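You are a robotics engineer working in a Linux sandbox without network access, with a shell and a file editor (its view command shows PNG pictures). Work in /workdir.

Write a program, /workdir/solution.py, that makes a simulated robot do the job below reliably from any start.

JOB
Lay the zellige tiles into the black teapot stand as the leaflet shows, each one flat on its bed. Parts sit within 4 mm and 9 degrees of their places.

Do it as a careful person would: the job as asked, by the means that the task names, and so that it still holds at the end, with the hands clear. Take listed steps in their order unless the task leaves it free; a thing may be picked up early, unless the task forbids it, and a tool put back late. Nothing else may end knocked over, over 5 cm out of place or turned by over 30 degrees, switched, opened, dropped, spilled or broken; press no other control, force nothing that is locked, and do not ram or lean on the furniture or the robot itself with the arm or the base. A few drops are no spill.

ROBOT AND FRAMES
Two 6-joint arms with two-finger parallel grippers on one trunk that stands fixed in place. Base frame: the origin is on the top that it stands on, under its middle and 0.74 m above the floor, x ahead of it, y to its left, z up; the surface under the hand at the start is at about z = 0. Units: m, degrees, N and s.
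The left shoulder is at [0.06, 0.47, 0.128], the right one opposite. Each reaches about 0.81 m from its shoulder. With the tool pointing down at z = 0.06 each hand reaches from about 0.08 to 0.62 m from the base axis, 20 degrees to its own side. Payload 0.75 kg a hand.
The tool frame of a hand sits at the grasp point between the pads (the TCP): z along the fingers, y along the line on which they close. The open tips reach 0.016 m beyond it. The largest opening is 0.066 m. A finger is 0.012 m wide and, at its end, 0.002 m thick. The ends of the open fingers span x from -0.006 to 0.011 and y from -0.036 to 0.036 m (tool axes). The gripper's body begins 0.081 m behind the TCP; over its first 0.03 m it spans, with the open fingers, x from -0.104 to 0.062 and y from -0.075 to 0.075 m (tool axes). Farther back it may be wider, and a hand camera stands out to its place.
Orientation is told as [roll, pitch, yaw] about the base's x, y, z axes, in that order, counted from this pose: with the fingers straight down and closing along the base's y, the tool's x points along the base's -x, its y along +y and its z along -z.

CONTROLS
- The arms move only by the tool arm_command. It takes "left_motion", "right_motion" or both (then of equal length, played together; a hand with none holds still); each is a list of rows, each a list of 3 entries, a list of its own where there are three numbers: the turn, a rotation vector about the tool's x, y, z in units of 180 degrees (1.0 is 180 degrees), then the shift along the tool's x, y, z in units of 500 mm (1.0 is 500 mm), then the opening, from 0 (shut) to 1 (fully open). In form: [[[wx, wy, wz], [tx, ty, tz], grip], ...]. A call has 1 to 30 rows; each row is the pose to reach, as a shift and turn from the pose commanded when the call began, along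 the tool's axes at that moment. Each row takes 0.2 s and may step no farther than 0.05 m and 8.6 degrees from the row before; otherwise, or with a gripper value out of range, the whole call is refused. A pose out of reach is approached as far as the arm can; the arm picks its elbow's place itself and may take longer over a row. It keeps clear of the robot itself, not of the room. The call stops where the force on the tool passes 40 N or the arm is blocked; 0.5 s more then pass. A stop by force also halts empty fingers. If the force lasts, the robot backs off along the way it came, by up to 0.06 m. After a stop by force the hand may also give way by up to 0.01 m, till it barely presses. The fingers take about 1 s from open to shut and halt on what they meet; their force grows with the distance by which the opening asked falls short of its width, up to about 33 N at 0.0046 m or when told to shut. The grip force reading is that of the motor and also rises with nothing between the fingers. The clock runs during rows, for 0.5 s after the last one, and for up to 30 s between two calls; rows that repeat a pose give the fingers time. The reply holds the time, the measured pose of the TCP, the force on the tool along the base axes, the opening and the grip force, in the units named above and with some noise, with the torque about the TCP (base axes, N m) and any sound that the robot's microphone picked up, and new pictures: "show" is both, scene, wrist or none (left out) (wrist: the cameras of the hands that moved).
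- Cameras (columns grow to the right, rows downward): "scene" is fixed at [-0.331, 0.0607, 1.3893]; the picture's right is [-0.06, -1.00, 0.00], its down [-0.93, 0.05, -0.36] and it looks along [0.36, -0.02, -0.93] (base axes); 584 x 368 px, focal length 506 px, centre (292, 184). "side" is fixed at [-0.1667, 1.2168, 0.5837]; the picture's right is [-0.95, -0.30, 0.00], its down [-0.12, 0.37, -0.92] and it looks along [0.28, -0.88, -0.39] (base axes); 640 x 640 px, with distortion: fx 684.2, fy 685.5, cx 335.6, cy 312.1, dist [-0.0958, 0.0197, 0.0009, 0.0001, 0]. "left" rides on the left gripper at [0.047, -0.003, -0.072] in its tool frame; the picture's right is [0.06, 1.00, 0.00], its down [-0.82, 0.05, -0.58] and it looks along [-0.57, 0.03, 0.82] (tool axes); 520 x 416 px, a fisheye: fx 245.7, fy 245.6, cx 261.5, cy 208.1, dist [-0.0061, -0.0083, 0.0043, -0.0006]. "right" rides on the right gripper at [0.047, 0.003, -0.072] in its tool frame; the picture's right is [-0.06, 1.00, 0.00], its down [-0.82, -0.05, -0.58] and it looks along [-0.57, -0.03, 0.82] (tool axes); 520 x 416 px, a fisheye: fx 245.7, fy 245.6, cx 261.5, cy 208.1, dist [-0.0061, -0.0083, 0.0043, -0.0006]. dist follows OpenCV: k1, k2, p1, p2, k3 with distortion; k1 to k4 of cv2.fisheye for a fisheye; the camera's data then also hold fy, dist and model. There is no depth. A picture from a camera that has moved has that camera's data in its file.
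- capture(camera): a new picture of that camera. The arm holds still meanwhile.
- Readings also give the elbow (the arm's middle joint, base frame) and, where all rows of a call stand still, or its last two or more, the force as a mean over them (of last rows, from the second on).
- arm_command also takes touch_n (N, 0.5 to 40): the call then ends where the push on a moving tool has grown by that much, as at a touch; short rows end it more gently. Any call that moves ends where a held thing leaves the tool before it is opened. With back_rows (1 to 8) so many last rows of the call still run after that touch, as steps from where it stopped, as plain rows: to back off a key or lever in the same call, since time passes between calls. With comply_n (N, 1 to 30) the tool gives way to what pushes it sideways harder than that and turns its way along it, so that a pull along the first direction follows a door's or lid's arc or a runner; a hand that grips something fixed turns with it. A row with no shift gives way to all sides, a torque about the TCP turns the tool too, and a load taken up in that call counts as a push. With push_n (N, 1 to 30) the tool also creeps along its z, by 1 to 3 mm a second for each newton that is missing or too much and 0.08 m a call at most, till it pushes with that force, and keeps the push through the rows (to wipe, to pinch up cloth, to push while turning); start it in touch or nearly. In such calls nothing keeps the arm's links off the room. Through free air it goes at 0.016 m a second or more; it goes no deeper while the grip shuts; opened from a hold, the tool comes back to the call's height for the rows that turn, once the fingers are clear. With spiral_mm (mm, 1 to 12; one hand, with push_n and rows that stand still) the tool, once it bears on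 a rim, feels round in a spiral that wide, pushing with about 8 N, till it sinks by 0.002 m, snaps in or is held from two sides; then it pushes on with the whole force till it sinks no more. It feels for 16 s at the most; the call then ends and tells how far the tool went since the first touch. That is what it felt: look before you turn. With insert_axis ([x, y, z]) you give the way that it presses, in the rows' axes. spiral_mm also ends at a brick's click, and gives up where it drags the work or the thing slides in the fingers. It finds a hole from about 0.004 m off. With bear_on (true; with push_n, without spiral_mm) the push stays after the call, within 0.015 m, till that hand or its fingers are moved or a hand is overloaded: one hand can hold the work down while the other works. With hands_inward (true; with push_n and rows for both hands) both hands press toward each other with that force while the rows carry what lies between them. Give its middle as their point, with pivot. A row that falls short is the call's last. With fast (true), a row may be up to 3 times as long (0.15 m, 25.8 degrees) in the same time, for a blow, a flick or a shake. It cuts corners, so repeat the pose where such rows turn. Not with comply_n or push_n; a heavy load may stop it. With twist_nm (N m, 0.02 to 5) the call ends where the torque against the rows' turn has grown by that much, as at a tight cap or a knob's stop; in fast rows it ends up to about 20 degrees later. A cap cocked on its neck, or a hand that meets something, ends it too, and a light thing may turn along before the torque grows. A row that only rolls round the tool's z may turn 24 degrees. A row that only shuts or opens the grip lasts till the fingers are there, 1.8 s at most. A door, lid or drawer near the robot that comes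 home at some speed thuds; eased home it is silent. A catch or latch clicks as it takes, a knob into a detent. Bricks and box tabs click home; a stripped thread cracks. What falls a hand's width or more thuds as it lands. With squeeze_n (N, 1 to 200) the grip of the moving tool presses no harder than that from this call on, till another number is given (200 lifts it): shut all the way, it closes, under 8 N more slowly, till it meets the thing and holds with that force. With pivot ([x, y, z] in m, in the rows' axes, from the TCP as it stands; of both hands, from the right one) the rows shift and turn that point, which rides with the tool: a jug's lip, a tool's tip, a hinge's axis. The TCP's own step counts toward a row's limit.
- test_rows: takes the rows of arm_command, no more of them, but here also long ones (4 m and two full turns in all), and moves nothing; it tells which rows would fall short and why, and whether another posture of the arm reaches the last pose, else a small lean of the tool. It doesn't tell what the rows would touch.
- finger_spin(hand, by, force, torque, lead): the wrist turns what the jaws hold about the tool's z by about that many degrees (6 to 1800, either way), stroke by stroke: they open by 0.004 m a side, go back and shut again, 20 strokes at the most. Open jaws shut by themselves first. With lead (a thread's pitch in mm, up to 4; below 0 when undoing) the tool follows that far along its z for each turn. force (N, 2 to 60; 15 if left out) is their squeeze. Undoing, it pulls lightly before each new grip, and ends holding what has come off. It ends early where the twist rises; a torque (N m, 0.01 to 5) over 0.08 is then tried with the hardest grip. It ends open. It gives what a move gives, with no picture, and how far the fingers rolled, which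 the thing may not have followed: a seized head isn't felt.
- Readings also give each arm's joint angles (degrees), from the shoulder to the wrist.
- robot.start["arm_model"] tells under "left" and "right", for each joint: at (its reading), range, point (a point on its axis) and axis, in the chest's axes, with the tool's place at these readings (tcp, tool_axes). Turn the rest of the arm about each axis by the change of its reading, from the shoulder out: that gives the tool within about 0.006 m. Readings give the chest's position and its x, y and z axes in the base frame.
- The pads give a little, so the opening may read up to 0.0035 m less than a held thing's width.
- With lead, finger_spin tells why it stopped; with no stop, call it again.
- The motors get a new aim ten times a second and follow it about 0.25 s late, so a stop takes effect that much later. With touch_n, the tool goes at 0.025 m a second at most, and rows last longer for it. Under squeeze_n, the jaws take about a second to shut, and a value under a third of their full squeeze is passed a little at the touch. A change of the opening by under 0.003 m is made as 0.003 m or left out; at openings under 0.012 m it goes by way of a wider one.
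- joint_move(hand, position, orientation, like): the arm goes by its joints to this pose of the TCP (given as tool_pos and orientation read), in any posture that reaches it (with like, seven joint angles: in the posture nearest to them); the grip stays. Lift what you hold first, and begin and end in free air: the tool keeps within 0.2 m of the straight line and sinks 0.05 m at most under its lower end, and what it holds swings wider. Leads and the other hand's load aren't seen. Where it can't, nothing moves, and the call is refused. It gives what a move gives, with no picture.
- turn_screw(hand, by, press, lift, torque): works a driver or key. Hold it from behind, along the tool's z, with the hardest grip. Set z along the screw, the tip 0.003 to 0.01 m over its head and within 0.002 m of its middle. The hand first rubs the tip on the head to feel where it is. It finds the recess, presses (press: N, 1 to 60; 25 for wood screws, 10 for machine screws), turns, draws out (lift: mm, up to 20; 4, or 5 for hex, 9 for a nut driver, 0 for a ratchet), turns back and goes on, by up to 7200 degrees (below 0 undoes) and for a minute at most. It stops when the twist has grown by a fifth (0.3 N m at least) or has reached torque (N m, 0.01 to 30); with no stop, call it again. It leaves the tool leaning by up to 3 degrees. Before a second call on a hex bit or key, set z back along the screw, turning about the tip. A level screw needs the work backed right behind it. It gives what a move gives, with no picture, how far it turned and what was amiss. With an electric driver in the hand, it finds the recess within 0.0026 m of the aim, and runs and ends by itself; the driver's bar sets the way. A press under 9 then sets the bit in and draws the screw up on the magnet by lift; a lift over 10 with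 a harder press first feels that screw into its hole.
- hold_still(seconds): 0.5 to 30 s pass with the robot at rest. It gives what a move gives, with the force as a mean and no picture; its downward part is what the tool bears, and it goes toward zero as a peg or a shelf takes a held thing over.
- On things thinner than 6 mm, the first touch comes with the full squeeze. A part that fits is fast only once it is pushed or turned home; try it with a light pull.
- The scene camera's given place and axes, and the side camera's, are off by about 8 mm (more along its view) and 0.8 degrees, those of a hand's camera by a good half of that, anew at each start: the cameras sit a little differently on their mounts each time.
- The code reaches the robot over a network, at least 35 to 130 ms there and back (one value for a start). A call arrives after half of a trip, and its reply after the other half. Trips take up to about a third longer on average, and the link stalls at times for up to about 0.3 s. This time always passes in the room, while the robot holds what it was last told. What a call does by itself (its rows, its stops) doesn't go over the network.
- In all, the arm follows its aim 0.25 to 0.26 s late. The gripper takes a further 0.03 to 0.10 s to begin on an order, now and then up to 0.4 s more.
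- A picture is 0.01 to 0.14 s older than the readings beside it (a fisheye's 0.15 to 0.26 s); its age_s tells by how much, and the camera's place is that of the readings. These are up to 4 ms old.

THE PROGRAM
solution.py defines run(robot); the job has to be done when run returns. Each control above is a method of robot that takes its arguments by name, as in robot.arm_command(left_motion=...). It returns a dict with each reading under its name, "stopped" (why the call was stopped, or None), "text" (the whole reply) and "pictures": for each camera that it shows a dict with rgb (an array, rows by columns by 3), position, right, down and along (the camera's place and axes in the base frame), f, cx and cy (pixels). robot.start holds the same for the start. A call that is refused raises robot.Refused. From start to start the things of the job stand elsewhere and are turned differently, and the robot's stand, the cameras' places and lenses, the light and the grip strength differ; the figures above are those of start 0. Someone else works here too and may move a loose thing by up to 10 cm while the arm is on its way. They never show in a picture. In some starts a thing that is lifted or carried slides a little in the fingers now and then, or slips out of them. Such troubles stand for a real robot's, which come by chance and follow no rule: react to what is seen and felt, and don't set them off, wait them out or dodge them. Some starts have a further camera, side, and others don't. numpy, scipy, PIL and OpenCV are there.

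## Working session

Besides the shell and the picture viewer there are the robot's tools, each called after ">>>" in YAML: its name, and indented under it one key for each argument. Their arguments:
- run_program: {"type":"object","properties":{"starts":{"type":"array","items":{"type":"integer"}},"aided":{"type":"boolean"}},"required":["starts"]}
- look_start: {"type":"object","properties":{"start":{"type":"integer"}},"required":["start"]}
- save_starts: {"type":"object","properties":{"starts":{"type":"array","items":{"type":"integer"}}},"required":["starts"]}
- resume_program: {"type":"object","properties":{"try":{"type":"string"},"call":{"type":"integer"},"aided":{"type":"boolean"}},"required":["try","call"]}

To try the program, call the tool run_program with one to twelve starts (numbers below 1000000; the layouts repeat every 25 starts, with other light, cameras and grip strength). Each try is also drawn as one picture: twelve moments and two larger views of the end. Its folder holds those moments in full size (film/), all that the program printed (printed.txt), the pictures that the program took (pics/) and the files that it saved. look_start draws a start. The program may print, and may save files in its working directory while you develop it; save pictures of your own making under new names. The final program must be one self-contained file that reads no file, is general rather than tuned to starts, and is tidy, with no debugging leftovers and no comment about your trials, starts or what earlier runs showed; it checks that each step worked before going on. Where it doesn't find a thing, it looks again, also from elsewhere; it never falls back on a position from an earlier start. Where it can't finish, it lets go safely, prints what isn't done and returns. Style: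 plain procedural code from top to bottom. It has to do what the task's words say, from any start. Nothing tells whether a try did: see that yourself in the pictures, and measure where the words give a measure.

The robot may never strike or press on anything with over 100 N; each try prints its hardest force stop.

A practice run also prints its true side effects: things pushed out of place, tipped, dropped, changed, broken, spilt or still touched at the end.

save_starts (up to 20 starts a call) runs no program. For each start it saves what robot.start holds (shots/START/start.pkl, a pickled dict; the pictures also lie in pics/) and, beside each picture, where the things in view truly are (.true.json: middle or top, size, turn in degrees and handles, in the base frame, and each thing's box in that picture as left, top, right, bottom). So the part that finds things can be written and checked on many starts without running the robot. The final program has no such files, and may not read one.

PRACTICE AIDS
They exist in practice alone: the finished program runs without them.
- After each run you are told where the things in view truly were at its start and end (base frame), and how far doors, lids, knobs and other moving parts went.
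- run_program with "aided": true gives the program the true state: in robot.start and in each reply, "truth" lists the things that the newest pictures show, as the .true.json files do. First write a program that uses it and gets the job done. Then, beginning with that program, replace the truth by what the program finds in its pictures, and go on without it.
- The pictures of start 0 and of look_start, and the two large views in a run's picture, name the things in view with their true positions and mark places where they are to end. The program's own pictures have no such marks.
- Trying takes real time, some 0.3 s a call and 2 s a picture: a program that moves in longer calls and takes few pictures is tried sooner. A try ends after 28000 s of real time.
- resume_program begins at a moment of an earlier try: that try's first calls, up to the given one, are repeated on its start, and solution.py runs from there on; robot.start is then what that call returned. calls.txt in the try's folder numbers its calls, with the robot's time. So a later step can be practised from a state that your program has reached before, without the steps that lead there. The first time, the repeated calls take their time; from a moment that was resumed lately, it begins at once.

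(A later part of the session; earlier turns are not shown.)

```bash
cd /workdir/dev; cat p3_*.py p4_*.py p5_*.py
```

```text
# ---------------------------------------------------------------- the arms

SHOULDERS = {"left": np.array([0.06, 0.47, 0.128]), "right": np.array([0.06, -0.47, 0.128])}
UPPER_ARM, FOREARM, HAND, ELBOW_SET = 0.306, 0.300, 0.1997, 11.2 * DEG
LOWEST, HIGHEST = np.array([[-165, -60, 23, -60, 10, -168], [165, 77, 160, 60, 121, 168]]) * DEG
LEAST_LAG, MOST_LAG = np.array([[-0.4, -0.1, -0.1, -0.1, -0.25, -0.5], [0.4, 2.4, 1.5, 0.1, 0.25, 0.5]]) * DEG
FULL_OPENING = 0.066
DOWN = np.diag([-1.0, 1.0, -1.0, 1.0])
FLANGE = np.array([[0.0, 0, 1], [0, 1, 0], [-1, 0, 0]])


class Setback(Exception):
    """A step did not work out as planned."""


def spin(axis, angle):
    R, i, j = np.eye(3), (axis + 1) % 3, (axis + 2) % 3
    R[i, i] = R[j, j] = np.cos(angle)
    R[j, i], R[i, j] = np.sin(angle), -np.sin(angle)
    return R


def forward(arm, q):
    """The tool's pose for the angles of waist, shoulder, elbow, forearm, wrist and tool."""
    upper = spin(2, q[0]) @ spin(1, q[1])
    fore = upper @ spin(1, q[2] - np.pi / 2)
    hand = fore @ spin(0, q[3]) @ spin(1, q[4]) @ spin(0, q[5])
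    T = np.eye(4)
    T[:3, :3] = hand @ FLANGE
    T[:3, 3] = arm.shoulder + UPPER_ARM * upper[:, 2] + FOREARM * fore[:, 0] + HAND * hand[:, 0]
    return T


def inverse(arm, T):
    wrist = T[:3, 3] - HAND * T[:3, 2] - arm.shoulder
    waist = np.arctan2(wrist[1], wrist[0])
    elbow = np.arccos(np.clip((wrist @ wrist - UPPER_ARM ** 2 - FOREARM ** 2) / (2 * UPPER_ARM * FOREARM), -1, 1))
    shoulder = np.arctan2(np.hypot(*wrist[:2]), wrist[2]) - np.arctan2(FOREARM * np.sin(elbow), UPPER_ARM + FOREARM * np.cos(elbow))
    M = (spin(2, waist) @ spin(1, shoulder + elbow - np.pi / 2)).T @ T[:3, :3] @ FLANGE.T
    return np.array([waist, shoulder, elbow, np.arctan2(M[1, 0], -M[2, 0]), np.arccos(np.clip(M[0, 0], -1, 1)),
                     np.arctan2(M[0, 1], M[0, 2])])


def tool_pose(arm):
    """Where the tool truly is: the motors' angles are off by offsets that have to be found."""
    return forward(arm, arm.q + arm.offsets)


def joints_for(arm, T):
    return inverse(arm, T) - arm.offsets


def in_range(arm, T):
    """Whether the joints reach a pose with the wrist well ahead of the waist's axis."""
    q = joints_for(arm, T)
    return np.all((q > LOWEST) & (q < HIGHEST)) and UPPER_ARM * np.sin(q[1]) + FOREARM * np.sin(q[1] + q[2]) > 55 * MM


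def tips_of(T):
    return apply(T, FINGERTIPS)


def pointing_down(x, y, z, yaw, pitch=0.0, lean=0.0):
    """The tool's pose with the fingertips at a point; a pitch tips the hand about the line on which they close."""
    return flat(x, y, z, yaw) @ frame(turn=(lean, 0, 0)) @ frame(turn=(0, pitch, 0)) @ DOWN @ frame(-FINGERTIPS)


def take_readings(arm, reply):
    turn = Rotation.from_euler("xyz", reply[arm.name + "_orientation"], degrees=True).as_rotvec()
    arm.q = inverse(arm, frame(reply[arm.name + "_tool_pos"], turn) @ DOWN)
    arm.opening, arm.reply = reply[arm.name + "_grip_width"], reply


def make_arm(robot, name):
    """An arm's state. A joint trails its aim by one lag while it rises and by another while it falls."""
    arm = SimpleNamespace(robot=robot, name=name, shoulder=SHOULDERS[name], side=np.sign(SHOULDERS[name][1]), offsets=np.zeros(6),
                          grip=1.0, load=None, lag_rising=np.array([-0.25, 0.5, 0.3, -0.05, -0.15, -0.3]) * DEG,
                          lag_falling=np.array([0.25, 1.5, 0.9, 0.05, 0.15, 0.3]) * DEG)
    take_readings(arm, robot.start)
    arm.aim, arm.mount = arm.q, inv(tool_pose(arm)) @ given_pose(robot.start["pictures"][name])
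    return arm


def jump(arm, q):
    """Goes to these angles by the joints; from then on the commanded pose is known."""
    T = forward(arm, q)
    like = np.insert(q + (0, -ELBOW_SET, ELBOW_SET, 0, 0, 0), 2, 0) * (-arm.side, 1, 1, 1, -arm.side, 1, -arm.side)
    orientation = Rotation.from_matrix((T @ DOWN)[:3, :3]).as_euler("xyz", degrees=True)
    take_readings(arm, arm.robot.joint_move(hand=arm.name, position=T[:3, 3].tolist(), orientation=orientation.tolist(),
                                            like=(like / DEG).tolist()))
    arm.aim = q


def as_rows(arm, aims):
    rows, last = [], np.zeros(3)
    for q in aims:
        step = inv(forward(arm, arm.aim)) @ forward(arm, q)
        turn = turn_of(step) / np.pi
        last = min(turn, turn - 2 * turn / max(np.linalg.norm(turn), 0.5), key=lambda option: np.linalg.norm(option - last))
        rows.append([last.tolist(), (step[:3, 3] / 0.5).tolist(), float(arm.grip)])
    return {arm.name + "_motion": rows}


def falls_short(reply):
    return any("fall short" in key or "out of reach" in key for key in reply)


def play(arm, aims, **options):
    """Plays joint aims as rows, and learns the lags from where the joints come to rest."""
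    before = arm.q
    for first in range(0, len(aims), 30):
        part = aims[first:first + 30]
        take_readings(arm, arm.robot.arm_command(**as_rows(arm, part), **options))
        arm.aim = part[-1]
        if arm.reply["stopped"] or falls_short(arm.reply) or np.abs(arm.q - arm.aim).max() > 6 * DEG:
            arm.aim = arm.q - (arm.lag_rising + arm.lag_falling) / 2
            raise Setback(f"the {arm.name} arm did not get there: {arm.reply['stopped'] or 'out of reach'}")
    lag = np.clip(arm.q - arm.aim, LEAST_LAG, MOST_LAG)
    arm.lag_rising += 0.25 * (arm.q - before > 0.15 * DEG) * (lag - arm.lag_rising)
    arm.lag_falling += 0.25 * (before - arm.q > 0.15 * DEG) * (lag - arm.lag_falling)


def set_opening(arm, width):
    arm.grip = np.clip(width / FULL_OPENING, 0, 1)
    play(arm, [arm.aim] * 3)


def look(arm):
    play(arm, [arm.aim], show="wrist")
    view = make_view(arm.reply["pictures"][arm.name], tool_pose(arm) @ arm.mount)
    cover_fingers(view, tool_pose(arm), arm.opening)
    return view


def aim_for(arm, q):
    """The aim that brings the joints to these angles in spite of their friction, but never pushes hard."""
    allowance = np.array([0.4, 0.2, 0.3, 0.8, 0.8, 1.2]) * DEG
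    way, lag = q - arm.q, np.clip(arm.q - arm.aim, LEAST_LAG - allowance, MOST_LAG + allowance)
    return q - np.select([way > 1e-4, way < -1e-4], [np.minimum(lag, arm.lag_rising), np.maximum(lag, arm.lag_falling)], lag)


def is_allowed(arm, aims):
    """Asks the robot whether it would follow these aims."""
    picks = np.unique(np.linspace(0, len(aims) - 1, 30).round().astype(int))
    return not falls_short(arm.robot.test_rows(**as_rows(arm, [aims[i] for i in picks])))


def can_reach(arm, poses):
    return is_allowed(arm, [aim_for(arm, joints_for(arm, T)) for T in poses])


def rows_between(arm, a, b, step):
    A, B = forward(arm, a), forward(arm, b)
    swing = max(np.linalg.norm(B[:3, 3] - A[:3, 3]), 0.55 * np.abs(b - a)[:3].max()) / step
    turn = np.linalg.norm([abs(b - a)[[0, 3, 5]].sum(), (b - a)[[1, 2, 4]].sum()]) / (8 * DEG)
    return list(np.linspace(a, b, 1 + max(1, int(np.ceil(max(swing, turn)))))[1:])


def pose_error(T, goal):
    """How far the fingertips have to shift and the tool has to turn, in the base's axes."""
    return np.r_[tips_of(goal) - tips_of(T), turn_of(goal @ inv(T))]


def fine_joints(arm, goal):
    """Angles for a short way. Joints stick and then jump, so each stays put unless moving it pays."""
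    here = tool_pose(arm)
    scale = np.array([0.3 * MM, 0.3 * MM, 0.8 * MM, 0.7 * DEG, 0.7 * DEG, 0.4 * DEG])
    J = np.stack([pose_error(here, forward(arm, arm.q + arm.offsets + 1e-5 * e)) / 1e-5 / scale for e in np.eye(6)], 1)
    error = pose_error(here, goal) / scale
    options = []
    for used in itertools.product((0, 1), repeat=6):
        step = np.linalg.lstsq(J * used, error, rcond=None)[0] * used
        options.append((np.sum((error - J @ step) ** 2) + np.dot(used, (2.2, 1.5, 1.5, 2.0, 1.0, 1.2)), step))
    return arm.q + min(options, key=lambda option: option[0])[1]


def nudge(arm, goal):
    far = np.linalg.norm(pose_error(tool_pose(arm), goal)[:3]) > 15 * MM
    aims = rows_between(arm, arm.aim, aim_for(arm, joints_for(arm, goal) if far else fine_joints(arm, goal)), 10 * MM if far else 5 * MM)
    play(arm, aims + aims[-1:])


def is_near(T, goal, across, up):
    error = pose_error(T, goal)
    return np.hypot(*error[:2]) < across and abs(error[2]) < up and np.hypot(*error[3:5]) < 1.6 * DEG and abs(error[5]) < across / 0.04


def settle(arm, goal, across, up, nudges=12):
    """Nudges the tool until it is that near to the goal, with limits that widen a little each time; gives the error left."""
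    for slack in 1 + 0.06 * np.arange(nudges):
        if is_near(tool_pose(arm), goal, slack * across, slack * up):
            break
        nudge(arm, goal)
    error = pose_error(tool_pose(arm), goal)
    if np.hypot(*error[:2]) > across + 4 * MM or abs(error[2]) > up + 10 * MM or np.linalg.norm(error[3:]) > 8 * DEG:
        raise Setback(f"the {arm.name} hand does not get to its place")
    return error


# ---------------------------------------------------------------- keeping clear of the room

# Balls (x, y, z, radius) in the tool's frame: generous ones round the gripper, and those that the robot keeps off its own body.
GRIPPER = np.array([(-95, 0, -115, 40), (0, 55, -95, 35), (0, -55, -95, 35), (47, 0, -85, 27), (0, 0, -150, 45), (0, 0, -200, 45),
                    (0, 30, -50, 28), (0, -30, -50, 28), (0, 0, -10, 28)]) * MM
FINGER_BALLS = np.array([(-4, -1, -5, 11), (10, 11, -15, 6), (-19, 20, -46, 6)]) * MM
BODY_BALLS = np.array([(16, 65, -99, 14), (54, 0, -103, 19), (-82, 13, -92, 6), (0, 0, -200, 45)]) * MM
# Rounded blocks (x, y, front, half width, top, corner radius, lean to the rear): the arms' feet and columns, the mast's foot and pole.
FIXTURES = np.array([(60, y, *block) for y in (470, -470) for block in ((110, 104, 106, 90, 0), (50, 50, 170, 40, 0))]
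                    + [(0, 0, 52, 48, 63, 43, 0), (0, 0, 46, 12, 900, 12, 330)]) * MM
CRUISE_Z = 58 * MM


def room_from_robot(T, opening):
    balls = np.concatenate([FINGER_BALLS + (0, opening / 2, 0, 0), BODY_BALLS])
    balls = np.concatenate([balls, balls * (1, -1, 1, 1)])
    x, y, z = apply(T, balls[:, :3]).T[..., None]
    middle_x, middle_y, front, half, top, corner, lean = FIXTURES.T
    beside = np.hypot(np.maximum(x + lean * z - middle_x - front + corner, 0), np.maximum(np.abs(y - middle_y) - half + corner, 0)) - corner
    distance = np.hypot(np.maximum(beside, 0), np.maximum(z - top, 0)) + np.minimum(np.maximum(beside, z - top), 0)
    return np.min(distance.min(1) - balls[:, 3])


def room_from_things(world, T):
    """The gripper's room from the leaflet, and its body's from what lies on the table."""
    centres, radii = apply(T, GRIPPER[:, :3]), GRIPPER[:, 3]
    x, y, z = apply(inv(world.leaflet), centres).T
    beyond = np.c_[z * np.sin(LEAFLET_LEAN) - x * np.cos(LEAFLET_LEAN), np.abs(y) - LEAFLET_WIDTH / 2, z - LEAFLET_HEIGHT * np.cos(LEAFLET_LEAN)]
    drums = np.array([(0, 0, 9, 3 * MM), (*world.stand[:2, 3], STAND_RADIUS, TOP_Z)] + [(*tile.pose[:2, 3], 35 * MM, 20 * MM) for tile in world.loose])
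    beside, above = np.linalg.norm(centres[:4, None, :2] - drums[:, :2], axis=-1) - drums[:, 2], centres[:4, 2:] - drums[:, 3]
    body = np.hypot(np.maximum(beside, 0), np.maximum(above, 0)).min(1) - radii[:4]
    return min(np.min(np.linalg.norm(np.maximum(beyond, 0), axis=1) - radii), 2 * body.min())


def clearance(world, T, opening=FULL_OPENING):
    """The room that the gripper has; below zero it is too near to something."""
    return min(room_from_things(world, T), room_from_robot(T, opening) + 6 * MM)


def travel(world, arm, goal):
    """Swings the hand to a pose above the things on the table, drawn in on the way where it would come close to something."""
    def drawn_in(q):
        T = forward(arm, q + arm.offsets)
        middle = joints_for(arm, pointing_down(*(arm.shoulder[:2] + (0.3, 0)), max(tips_of(T)[2], CRUISE_Z), 0))
        return np.r_[q[0], middle[1:5], q[5]]

    def risk(aims):
        poses = [forward(arm, q + arm.offsets) for q in [first, *aims]]
        rooms = np.array([(room_from_things(world, T), tips_of(T)[2] - CRUISE_Z + 14 * MM) for T in poses])
        if np.any(rooms.min(0) < np.minimum(rooms[[0, -1]].min(0), 10 * MM) - 4 * MM):
            return np.inf
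        return sum(0.01 + max(0, 1 - clearance(world, T, arm.grip * FULL_OPENING) / (25 * MM)) ** 3 for T in poses)

    first, last = arm.aim, aim_for(arm, joints_for(arm, goal))
    if len(rows_between(arm, first, last, 36 * MM)) > 30:
        travel(world, arm, forward(arm, drawn_in((first + last) / 2) + arm.offsets))
        first = arm.aim
    vias = ([], [drawn_in(first)], [drawn_in(last)], [drawn_in((first + last) / 2)], [drawn_in(first), drawn_in(last)])
    routes = [[q for a, b in zip([first, *via], [*via, last]) for q in rows_between(arm, a, b, 36 * MM)] for via in vias]
    for cost, aims in sorted(((risk(aims), aims) for aims in routes), key=lambda option: option[0]):
        if cost < np.inf and is_allowed(arm, aims):
            return play(arm, aims)
    raise Setback(f"the {arm.name} arm has no clear way")


def rise(arm, height=CRUISE_Z):
    """Lifts the hand straight up until the fingertips are at least that high."""
    here = tool_pose(arm)
    if tips_of(here)[2] < height - 4 * MM:
        nudge(arm, shifted(here, z=height - tips_of(here)[2]))


def resting_pose(arm):
    return pointing_down(0.3, 0.46 * arm.side, 0.24, 0)


def send_to_rest(world, arm):
    if gap(tool_pose(arm), resting_pose(arm)) > 30 * MM:
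        rise(arm)
        travel(world, arm, resting_pose(arm))


def call_up(world, arm, height=CRUISE_Z):
    """Sends the other arm to rest, so that this one has the table to itself, and lifts this one's hand to travel."""
    for other in world.arms:
        if other is not arm:
            send_to_rest(world, other)
    rise(arm, height)


def nearest_arm(world, spot):
    return min(world.arms, key=lambda arm: np.linalg.norm(spot - arm.shoulder[:2]))


def bearing_of(arm, spot):
    return np.arctan2(*(spot - arm.shoulder[:2])[::-1])


def safely(world, arm, T):
    """The pose, drawn toward the shoulder as far as it takes for the arm to get there safely."""
    for pull in [*np.arange(0, 0.4, 0.02), *np.arange(0, -0.2, -0.02)]:
        pose = shifted(T, *polar(-pull, bearing_of(arm, T[:2, 3])))
        if in_range(arm, shifted(pose, z=10 * MM)) and clearance(world, pose) > 30 * MM:
            return pose
    return resting_pose(arm)


def facing(world, arm, target, height, turn, pitch=0.0):
    """A pose from which the hand's camera faces a point on the table."""
    yaw = bearing_of(arm, target) + turn
    place = target - polar((height + 0.06) * np.tan(40 * DEG - pitch) - 0.044, yaw)
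    return safely(world, arm, pointing_down(*place, height, yaw, pitch))

# ---------------------------------------------------------------- finding the stand, and the arms' errors from it

RIM_MARKS = np.concatenate([at_height(polar(r, np.arange(8) * EIGHTH), RIM_Z) for r in (0.06, 0.1)])
# Height of the fingertips, turn and pitch of the hand for the looks at the stand.
STAND_LOOKS = [(0.2, 0, 0), (0.1, 60, 0), (0.16, -60, 10), (0.24, 0, -15), (0.08, -10, 0), (0.12, -100, -10)]


def find_mounts(world):
    for arm in world.arms:
        fits = []
        for shift in ((0, 0, 0), (0.03, -0.05 * arm.side, -0.05), (0.04, 0.05 * arm.side, -0.1)):
            jump(arm, joints_for(arm, shifted(resting_pose(arm), *shift)))
            set_opening(arm, FULL_OPENING)
            look(arm)
            fits.append(find_mount(arm.reply["pictures"][arm.name], arm.mount, arm.opening))
            if fits[-1][1] > 0.85:
                break
        arm.mount = max(fits, key=lambda fit: fit[1])[0]


def fit_offsets(world, sightings):
    """The joints' offsets and the stand's place that explain all sightings; gives each one's miss in pixels."""
    def misses(x):
        stand = start @ flat(x[12], x[13], 0, x[14])
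        result = []
        for arm, q, view, seen_at in sightings:
            camera = forward(arm, q + (x[:6] if arm is world.arms[0] else x[6:12])) @ arm.mount
            pixels = project(view, apply(seen_at, RIM_MARKS))
            result.append((project(view, apply(view.pose @ inv(camera) @ stand, RIM_MARKS)) - pixels)[is_clear(view, pixels)].ravel())
        return result

    start, spread = world.stand, np.r_[[3 * DEG] * 12, 0.05, 0.05, 1]
    x = least_squares(lambda x: np.concatenate(misses(x) + [x / spread]), np.r_[world.arms[0].offsets, world.arms[1].offsets, 0, 0, 0],
                      loss="soft_l1", x_scale=0.01).x
    world.arms[0].offsets, world.arms[1].offsets, world.stand = x[:6], x[6:12], start @ flat(x[12], x[13], 0, x[14])
    return [np.sqrt(np.mean(miss ** 2)) for miss in misses(x)]


def calibrate(world):
    """Looks at the empty stand from several sides with each hand; tells whether all looks agree."""
    sightings, misses = [], [np.inf]
    for arm in world.arms:
        call_up(world, arm)
        for height, turn, pitch in STAND_LOOKS:
            travel(world, arm, facing(world, arm, world.stand[:2, 3], height, turn * DEG * arm.side, pitch * DEG))
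            view = look(arm)
            fit = lock_on_stand(view, seek_stand(view, world.stand[:2, 3], (0.12, 0.12)), [])
            if fit.share < 0.6 or fit.count < 150:
                continue
            if not sightings:
                world.stand = level(fit.pose, 0)
            eighths = round((yaw_of(world.stand) - yaw_of(fit.pose)) / EIGHTH)
            sightings.append((arm, arm.q, view, fit.pose @ flat(0, 0, 0, eighths * EIGHTH)))
            misses = fit_offsets(world, sightings)
    while max(misses) > 2 and len(sightings) > 9:
        del sightings[np.argmax(misses)]
        misses = fit_offsets(world, sightings)
    return max(misses) < 2.5 and all(sum(sighting[0] is arm for sighting in sightings) >= 3 for arm in world.arms)


def set_up(world):
    """Finds the cameras' mounts, the leaflet, the stand and the joints' offsets."""
    for arm in world.arms:
        rise(arm, 0.15)
    find_mounts(world)
    for arm in world.arms:
        jump(arm, joints_for(arm, resting_pose(arm)))
    picture = world.robot.capture(camera="scene")["pictures"]["scene"]
    view = make_view(picture, given_pose(picture))
    world.stand = seen_from_above = seek_stand(view, (0.3, 0), (0.18, 0.28))
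    world.leaflet = seek_leaflet(view)
    if not calibrate(world):
        raise Setback("the teapot stand could not be located")
    error = world.stand[:2, 3] - seen_from_above[:2, 3]
    world.leaflet = shifted(world.leaflet, *error * (np.linalg.norm(error) < 45 * MM))
    world.stand = flat(*world.stand[:2, 3], 0, wrap(yaw_of(world.stand), EIGHTH))
    world.ready = True
```

```bash
cd /workdir/dev; cat p6_*.py p7_*.py p8_check.py
```

```text
# ---------------------------------------------------------------- finding the loose tiles

CELL = 1.5 * MM
# Where the fingertips go for a survey (x, y on the arm's own side) and the way the camera faces; the later rounds are for what is missing.
SURVEYS = [[(0.28, 0.1, -90), (0.28, 0.31, -90), (0.28, 0.52, -90)],
           [(0.4, 0.25, 0), (0.14, 0.2, -160), (0.42, 0.5, 20), (0.22, 0.56, 150), (0.25, 0.0, -60)]]


def glazes(rgb, seen):
    """Which cells of a map have the colour of each kind of tile, which are bright as with glare, and which show wood."""
    r, g, b = np.moveaxis(np.log(rgb + 8), -1, 0)
    usual = np.median(rgb[seen & (b - r <= np.percentile((b - r)[seen], 60))], 0)
    filled = np.where((seen & (rgb[..., 0] > 0.45 * usual[0]))[..., None], rgb, usual).astype(np.uint8)
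    wood = np.log(cv2.resize(cv2.medianBlur(filled[::4, ::4].copy(), 15), rgb.shape[1::-1]) + 8.0)
    more_r, more_g, more_b = np.moveaxis(np.log(rgb + 8) - wood, -1, 0)
    greener, paler = more_g - (more_r + more_b) / 2, more_b - more_r
    masks = {"star": (greener > 0.11) & (paler < -0.1) & (more_r > 0),
             "blue": (b - g > 0.1) & (more_b > -0.3),
             "green": (greener > 0.11) & (paler > 0.3) & (more_g > -0.6)}
    masks["white"] = (more_b > 0.42) & (paler > 0.12) & ~masks["blue"] & ~masks["green"]
    return {kind: mask & seen for kind, mask in masks.items()}, (more_g > 0.27) & seen, (np.abs(paler) < 0.22) & (np.abs(greener) < 0.12) & seen


def stencil(kind, yaw, side_shift):
    """Plus where a map shows a tile's glaze, top and side, and minus in a band around that."""
    inside = np.zeros((57, 57), np.uint8)
    outline = outline_at(kind, flat(0, 0, 0, yaw))
    for share in (-0.5, 0, 0.5):
        cv2.fillPoly(inside, [np.round(((outline + share * side_shift) / CELL + 28) * 8).astype(np.int32)], 1, shift=3)
    band = cv2.dilate(inside, cv2.getStructuringElement(cv2.MORPH_ELLIPSE, (7, 7))) - inside
    return ((inside - 1.0 * band) / inside.sum()).astype(np.float32)


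def fit_tile(view, kind, pose, spread, reaches):
    return fit_pose([view], lambda _, eye: tile_edges(kind, eye), pose, spread, reaches)


def fit_lying(view, kind, pose, slack, height_slack=1.5 * MM):
    """Fits a tile that lies flat, from a pose that may be off by the slack."""
    reach = max(slack * view.focal[0] / np.linalg.norm(pose[:3, 3] - view.pose[:3, 3]), 2.5)
    return fit_tile(view, kind, pose, [2 * slack, 2 * slack, height_slack, 0.5 * DEG, 0.5 * DEG, 10 * DEG], np.geomspace(reach, 1.5, 4))


def spot_tiles(view, z, centre, half, allowed):
    """The tiles that lie with their tops at a height, in a window and there only where allowed(places) says so."""
    rgb, seen, places = top_view(view, centre, (half, half), CELL, z)
    masks, bright, wood = glazes(rgb, seen)
    eye, tiles, open_ground = view.pose[:3, 3], [], allowed(places)
    for kind, coloured in masks.items():
        area = cv2.contourArea((OUTLINE[kind] / CELL).astype(np.float32))
        mask = coloured if kind == "white" else coloured | bright & (cv2.dilate(np.uint8(coloured), np.ones((25, 25))) > 0)
        votes = np.pad(np.float32(2.0 * mask - seen), 60)
        _, labels, boxes, middles = cv2.connectedComponentsWithStats(np.uint8(mask & open_ground))
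        for (left, top, width, height, size), middle, colour in zip(boxes, middles, np.bincount(labels[coloured & open_ground])):
            if colour < 0.2 * area or not 0.5 * area < size < 4 * area:
                continue
            side_shift = (eye[:2] - places[int(middle[1]), int(middle[0])]) * GLAZE / (eye[2] - z)
            window = votes[top + 32:top + height + 88, left + 32:left + width + 88].copy()
            yaws = np.arange(0, SYMMETRY[kind], 7.5 * DEG)
            stencils = [stencil(kind, yaw, side_shift) for yaw in yaws]
            for _ in range(int(size / area / 1.8) + 1):
                scores = np.array([cv2.matchTemplate(window, s, cv2.TM_CCORR) for s in stencils])
                turn, row, col = np.unravel_index(np.argmax(scores), scores.shape)
                window[row:row + 57, col:col + 57][stencils[turn] > 0] = -1
                if scores.max() < 0.7:
                    break
                place = places[top + row, left + col] - side_shift / 2
                flips = (0, np.pi) if SYMMETRY[kind] > np.pi else (0,)
                fit = best_fit(fit_lying(view, kind, flat(*place, z, yaws[turn] + flip), 3 * MM) for flip in flips)
                around = np.abs(np.linalg.norm(places[::3, ::3] - place, axis=-1) - 40 * MM) < 5 * MM
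                if fit.share > 0.55 and fit.count > 30 and wood[::3, ::3][around].sum() > 0.3 * seen[::3, ::3][around].sum():
                    tiles.append(SimpleNamespace(kind=kind, pose=fit.pose, seen_from=np.linalg.norm(fit.pose[:3, 3] - eye)))
    return tiles


def cover_leaflet(world, view):
    half = LEAFLET_WIDTH / 2 + 10 * MM
    cover(view, apply(world.leaflet, leaflet_points([half, half, -half, -half], [0, LEAFLET_HEIGHT, LEAFLET_HEIGHT, 0])), 1)


def is_workable(places):
    """Which places are on the table, beside the robot's own feet and within the reach of an arm."""
    from_shoulder = np.min([np.linalg.norm(places - shoulder[:2], axis=-1) for shoulder in SHOULDERS.values()], 0)
    beside_robot = (from_shoulder > 0.105) & (np.linalg.norm(places, axis=-1) > 65 * MM)
    return beside_robot & (from_shoulder < 0.72) & (np.abs(places[..., 0] - 0.27) < 0.45) & (np.abs(places[..., 1]) < 0.78)


def note_tiles(world, view):
    """Brings the list of loose tiles up to date with a picture."""
    def in_reach(places):
        near = np.linalg.norm(places - eye[:2], axis=-1) < 1.15 * eye[2]
        return near & is_workable(places) & (np.linalg.norm(places - world.stand[:2, 3], axis=-1) > STAND_RADIUS)

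    eye = view.pose[:3, 3]
    cover_leaflet(world, view)
    found = [tile for tile in spot_tiles(view, THICK, eye[:2], 1.2 * eye[2], in_reach)
             if np.linalg.norm(outline_at(tile.kind, tile.pose) - world.stand[:2, 3], axis=1).min() > STAND_RADIUS + 4 * MM]
    for tile in found:
        same = [old for old in world.loose if gap(old.pose, tile.pose) < (25 if old.kind == tile.kind else 12) * MM]
        if all(tile.seen_from < 1.3 * old.seen_from for old in same):
            world.loose = [old for old in world.loose if not any(old is other for other in same)] + [tile]
    return found


def forget(world, tile):
    world.loose = [other for other in world.loose if other is not tile]


def free_slots(world, kind):
    return [slot for slot in SLOTS[kind] if slot not in world.laid]


def unaccounted(world, kind):
    """How many tiles of a kind are neither laid nor known to lie on the table."""
    return len(free_slots(world, kind)) - sum(tile.kind == kind for tile in world.loose)


def survey(world):
    """Looks over the table until every tile is known; gives the pictures."""
    views = []
    for stops in SURVEYS:
        for arm in sorted(world.arms, key=lambda arm: -gap(tool_pose(arm), resting_pose(arm))):
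            for x, y, yaw in stops:
                goal = pointing_down(x, y * arm.side, 0.28, yaw * DEG * arm.side)
                if any(unaccounted(world, kind) > 0 for kind in SLOTS) and in_range(arm, goal) and clearance(world, goal) > 20 * MM:
                    call_up(world, arm)
                    arm.grip = 1.0
                    travel(world, arm, goal)
                    views.append(look(arm))
                    note_tiles(world, views[-1])
    return views


# ---------------------------------------------------------------- choosing tile, arm, grip and slot

# Grips as (turn of the hand, width, place along the tile, depth below its top). The fingers take the star by two notches and
# the others by two parallel sides; a diamond high up, because its neighbours leave no room for a finger.
PETAL_GRIPS = [(yaw, 21.9 * MM, -2 * MM, 9 * MM) for yaw in (0, np.pi)]
GRIPS = {"star": [((k + 0.5) * EIGHTH, 49.7 * MM, 0, 10 * MM) for k in range(8)], "blue": PETAL_GRIPS, "green": PETAL_GRIPS,
         "white": [(k * EIGHTH / 2, 19.8 * MM, 0, 6 * MM) for k in (1, -1, 7, -7)]}
# Grips by the two ends, which only serve to fetch a tile out of a tight spot.
END_GRIPS = {kind: [(yaw, np.ptp(outline[:, 0]), 0, 9 * MM) for yaw in (np.pi / 2, -np.pi / 2) if kind != "star"] for kind, outline in OUTLINE.items()}
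TILTS = sorted(itertools.product(np.array([0, -10, 10, -22, 22, -32, 32]) * DEG, np.array([0, -10, 10, -20, 20]) * DEG), key=np.linalg.norm)
HOVER, FINGER_ROOM, RELEASE_ROOM, DETOUR = 42 * MM, 7.5 * MM, 6 * MM, 7


def grip_pose(grip, pitch=0.0, lean=0.0):
    """The tool's pose in the frame of the tile that it takes."""
    yaw, _, along, depth = grip
    x, y = polar(-depth / 2 * np.tan(pitch), yaw)
    return pointing_down(along + x, y, 3 * MM * abs(np.sin(pitch)) - depth, yaw, pitch, lean)


def strain(world, arm, T, width):
    """How awkward it is for the arm to work at a pose and just above it; infinite where it cannot."""
    above = shifted(T, z=HOVER if tips_of(T)[2] < THICK else 30 * MM)
    if not (in_range(arm, above) and in_range(arm, T)):
        return np.inf
    opening, q = min(width + 2 * FINGER_ROOM, FULL_OPENING), joints_for(arm, above)
    room = min(clearance(world, T, opening), clearance(world, above, opening))
    if room < 0:
        return np.inf
    failures = sum(6 * np.exp(-np.sum(turn_of(inv(T) @ old) ** 2) / (15 * DEG) ** 2)
                   for other, old in world.failed if other is arm and np.linalg.norm(tips_of(old) - tips_of(T)) < 15 * MM)
    return failures + 12 * max(0, 1 - room / (24 * MM)) ** 2 + max(0, 1.5 - q[2] / (25 * DEG)) + 0.4 * (q[5] / np.pi) ** 2


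def crowding(world, tile, T, width):
    """How much the stand and the other tiles are in the way of the open fingers."""
    reach = width / 2 + FINGER_ROOM + 3.5 * MM
    fingers = apply(T, [FINGERTIPS + (x, y, 0) for x in (-5 * MM, 5 * MM) for y in (-reach, reach)])
    rooms = [-cv2.pointPolygonTest(np.float32(OUTLINE[other.kind]), tuple(point[:2]), True)
             for other in world.loose if other is not tile and gap(other.pose, T) < 0.1 for point in apply(inv(other.pose), fingers)]
    rooms += list(np.linalg.norm(fingers[:, :2] - world.stand[:2, 3], axis=1) - STAND_RADIUS - 5 * MM)
    return 8 * np.clip(1 - min(rooms) / (6 * MM), 0, 3)


def best_slot(world, arm, kind, in_tile, width):
    """The free slot that the arm serves best with the tool at this pose in the tile's frame: strain, slot, and the tile's turn in it."""
    return min((strain(world, arm, world.stand @ slot_pose(slot) @ flat(0, 0, 0, turn) @ in_tile, width), slot, turn)
               for slot in free_slots(world, kind) for turn in np.arange(0, 2 * np.pi - 0.01, SYMMETRY[kind]))


def slant_of(in_tile):
    """How far the tool is from pointing straight down at a tile's top."""
    return np.pi - tilt_of(in_tile)


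def release_pose(load, limit):
    """The tool's pose, at the origin, for letting go of a tile on the table as near to flat as a limit on the tool's slant allows."""
    in_tile = inv(load.pose)
    axis = np.cross(in_tile[:3, 2], (0, 0, -1))
    T = frame(turn=max(slant_of(in_tile) - limit, 0) * axis / (np.linalg.norm(axis) + 1e-9)) @ in_tile
    corners = apply(T @ load.pose, corners_of(load.kind))
    fingers = apply(T, finger_points(load.width + 2 * RELEASE_ROOM))
    return shifted(T, *-corners.mean(0)[:2], -min(corners[:, 2].min(), fingers[:, 2].min() - 2 * MM))


def best_stopover(world, arm, release):
    """The tool's pose at a free place on the table from which one of the arms can take the held tile on to a slot."""
    kind, turned = arm.load.kind, yaw_of(release @ arm.load.pose)
    onward = [(other, grip, min(best_slot(world, other, kind, grip_pose(grip), grip[1])[0], 20)) for other in world.arms for grip in GRIPS[kind][:4]]
    best = (np.inf, None)
    for x, y in itertools.product(np.arange(0.08, 0.52, 0.03), np.arange(-0.54, 0.55, 0.03)):
        place = flat(x, y, THICK, 0)
        room = min([gap(place, world.stand) - 0.085] + [gap(place, tile.pose) for tile in world.loose])
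        for yaw in np.arange(8) * EIGHTH:
            T, pose = flat(x, y, 0, yaw) @ release, flat(x, y, THICK, yaw + turned)
            cost = 40 * max(0, 0.085 - room) + gap(place, tool_pose(arm)) + gap(place, world.stand) + 15 * slant_of(release) * abs(x - 0.32)
            if room > 62 * MM and cost < best[0]:
                cost += strain(world, arm, T, arm.load.width)
                if cost < best[0]:
                    cost += min(last + min(strain(world, other, pose @ grip_pose(grip), grip[1]), 20) for other, grip, last in onward)
                    best = min(best, (cost, T), key=lambda option: option[0])
    return best[1]


def plan(world, kind):
    """The easiest next tile of a kind, with the arm and the grip to take it by, and whether it can go straight to a slot."""
    best = None
    for (pitch, lean), arm, grip in itertools.product(TILTS, world.arms, GRIPS[kind] + END_GRIPS[kind]):
        by_ends, in_tile, onward = grip not in GRIPS[kind], grip_pose(grip, pitch, lean), None
        for tile in (tile for tile in world.loose if tile.kind == kind and not (by_ends and lean)):
            cost = 8 * abs(pitch) + 25 * abs(lean) + 3 * by_ends + gap(tool_pose(arm), tile.pose)
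            if best is None or cost < best.cost:
                cost += strain(world, arm, tile.pose @ in_tile, grip[1])
            if cost < (best.cost if best else np.inf):
                if onward is None and (by_ends or lean or abs(pitch) > 12 * DEG):
                    onward = DETOUR
                elif onward is None:
                    onward = min(best_slot(world, arm, kind, in_tile, grip[1])[0] + 6 * abs(pitch), DETOUR)
                cost += onward + crowding(world, tile, tile.pose @ in_tile, grip[1])
                if best is None or cost < best.cost:
                    best = SimpleNamespace(cost=cost, arm=arm, tile=tile, width=grip[1], depth=grip[3], in_tile=in_tile,
                                           upright=grip_pose(grip, pitch), direct=onward < DETOUR)
    return best

# ---------------------------------------------------------------- checking the mosaic

def see_stand(world, view, expected, slack):
    """The stand's pose in a picture, when it is within the slack of where it is expected."""
    spread = [2 * slack, 2 * slack, 1.5 * MM, 0.7 * DEG, 0.7 * DEG, 2 * DEG]
    fit = fit_stand(view, list(world.laid.values()), expected, spread, np.geomspace(slack / (0.5 * MM), 1.5, 5))
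    if fit.share < 0.42 or fit.count < 60:
        raise Setback("the stand is not where it was")
    return fit.pose


def from_stand(view, stand):
    """A copy of the view with its camera told in the stand's frame."""
    return SimpleNamespace(**{**vars(view), "pose": inv(stand) @ view.pose})


def error_in_slot(world, views, kind, slot, least_share=0.7):
    """The pose of a tile in its slot's frame, by the edges that the rim and its neighbours leave in sight; None if none is there."""
    def edges_at(pose, eye):
        edges = tile_edges(kind, eye)
        return edges[in_sight(heights, apply(pose, edges[:, :3] + 0.7 * MM * edges[:, 6:9]) + (0, 0, 0.5 * MM), apply(pose, eye))]

    heights, trust = height_map([tile for other, tile in world.laid.items() if other != slot]), min(len(views), 3)
    spread = [2.5 * MM, 2.5 * MM, 0.7 * MM * trust, DEG * trust, DEG * trust, 4 * DEG]
    fit = fit_pose(views, edges_at, slot_pose(slot), spread, (5, 3.5, 2.5, 1.5))
    return inv(slot_pose(slot)) @ fit.pose if fit.share > least_share and fit.count > 35 else None


def is_seated(kind, error):
    """Whether a tile with this pose in its slot's frame lies flat on the bed and in its place."""
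    if error is None or error[2, 3] > 2.5 * MM or tilt_of(error) > 5 * DEG:
        return False
    return np.hypot(*error[:2, 3]) < 3.6 * MM and abs(wrap(yaw_of(error), SYMMETRY[kind])) < 8 * DEG


def look_at_stand(world, arm, turn):
    """A picture from above the stand, told in the stand's frame; finds the stand anew if it has been moved."""
    middle, laid = world.stand[:2, 3], list(world.laid.values())
    for height in (0.13, 0.25):
        travel(world, arm, safely(world, arm, pointing_down(*middle, height, bearing_of(arm, middle) + turn)))
        view = look(arm)
        if arm.load:
            view = covered_by_tile(view, arm.load.kind, tool_pose(arm) @ arm.load.pose)
        fit = fit_stand(view, laid, world.stand, [10 * MM] * 3 + [2 * DEG] * 3, (9, 6, 4, 2.5, 1.5))
        if fit.share < 0.55:
            rough = seek_stand(view, middle, (0.15, 0.15)) @ flat(0, 0, 0, yaw_of(world.stand))
            anew = lock_on_stand(view, rough, laid)
            fit = anew if anew.count > 1.15 * fit.count else fit
        if fit.share > 0.45 and fit.count > 100:
            if gap(fit.pose, world.stand) > 5 * MM or abs(yaw_of(inv(world.stand) @ fit.pose)) > 3 * DEG:
                world.stand = level(fit.pose, 0)
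            return from_stand(view, fit.pose)
    raise Setback("the stand could not be found again")


def inspect(world):
    """Looks at the mosaic from three sides and strikes from the list of laid tiles those that are not seated."""
    arm = nearest_arm(world, world.stand[:2, 3])
    call_up(world, arm)
    arm.grip = 1.0
    views = [look_at_stand(world, arm, turn * DEG) for turn in (-110, 0, 110)]
    for slot, (kind, _) in list(world.laid.items()):
        if not is_seated(kind, error_in_slot(world, views, kind, slot)):
            del world.laid[slot]
            world.handled_at[kind] = (world.stand @ slot_pose(slot))[:2, 3]
    world.doubtful = False
```

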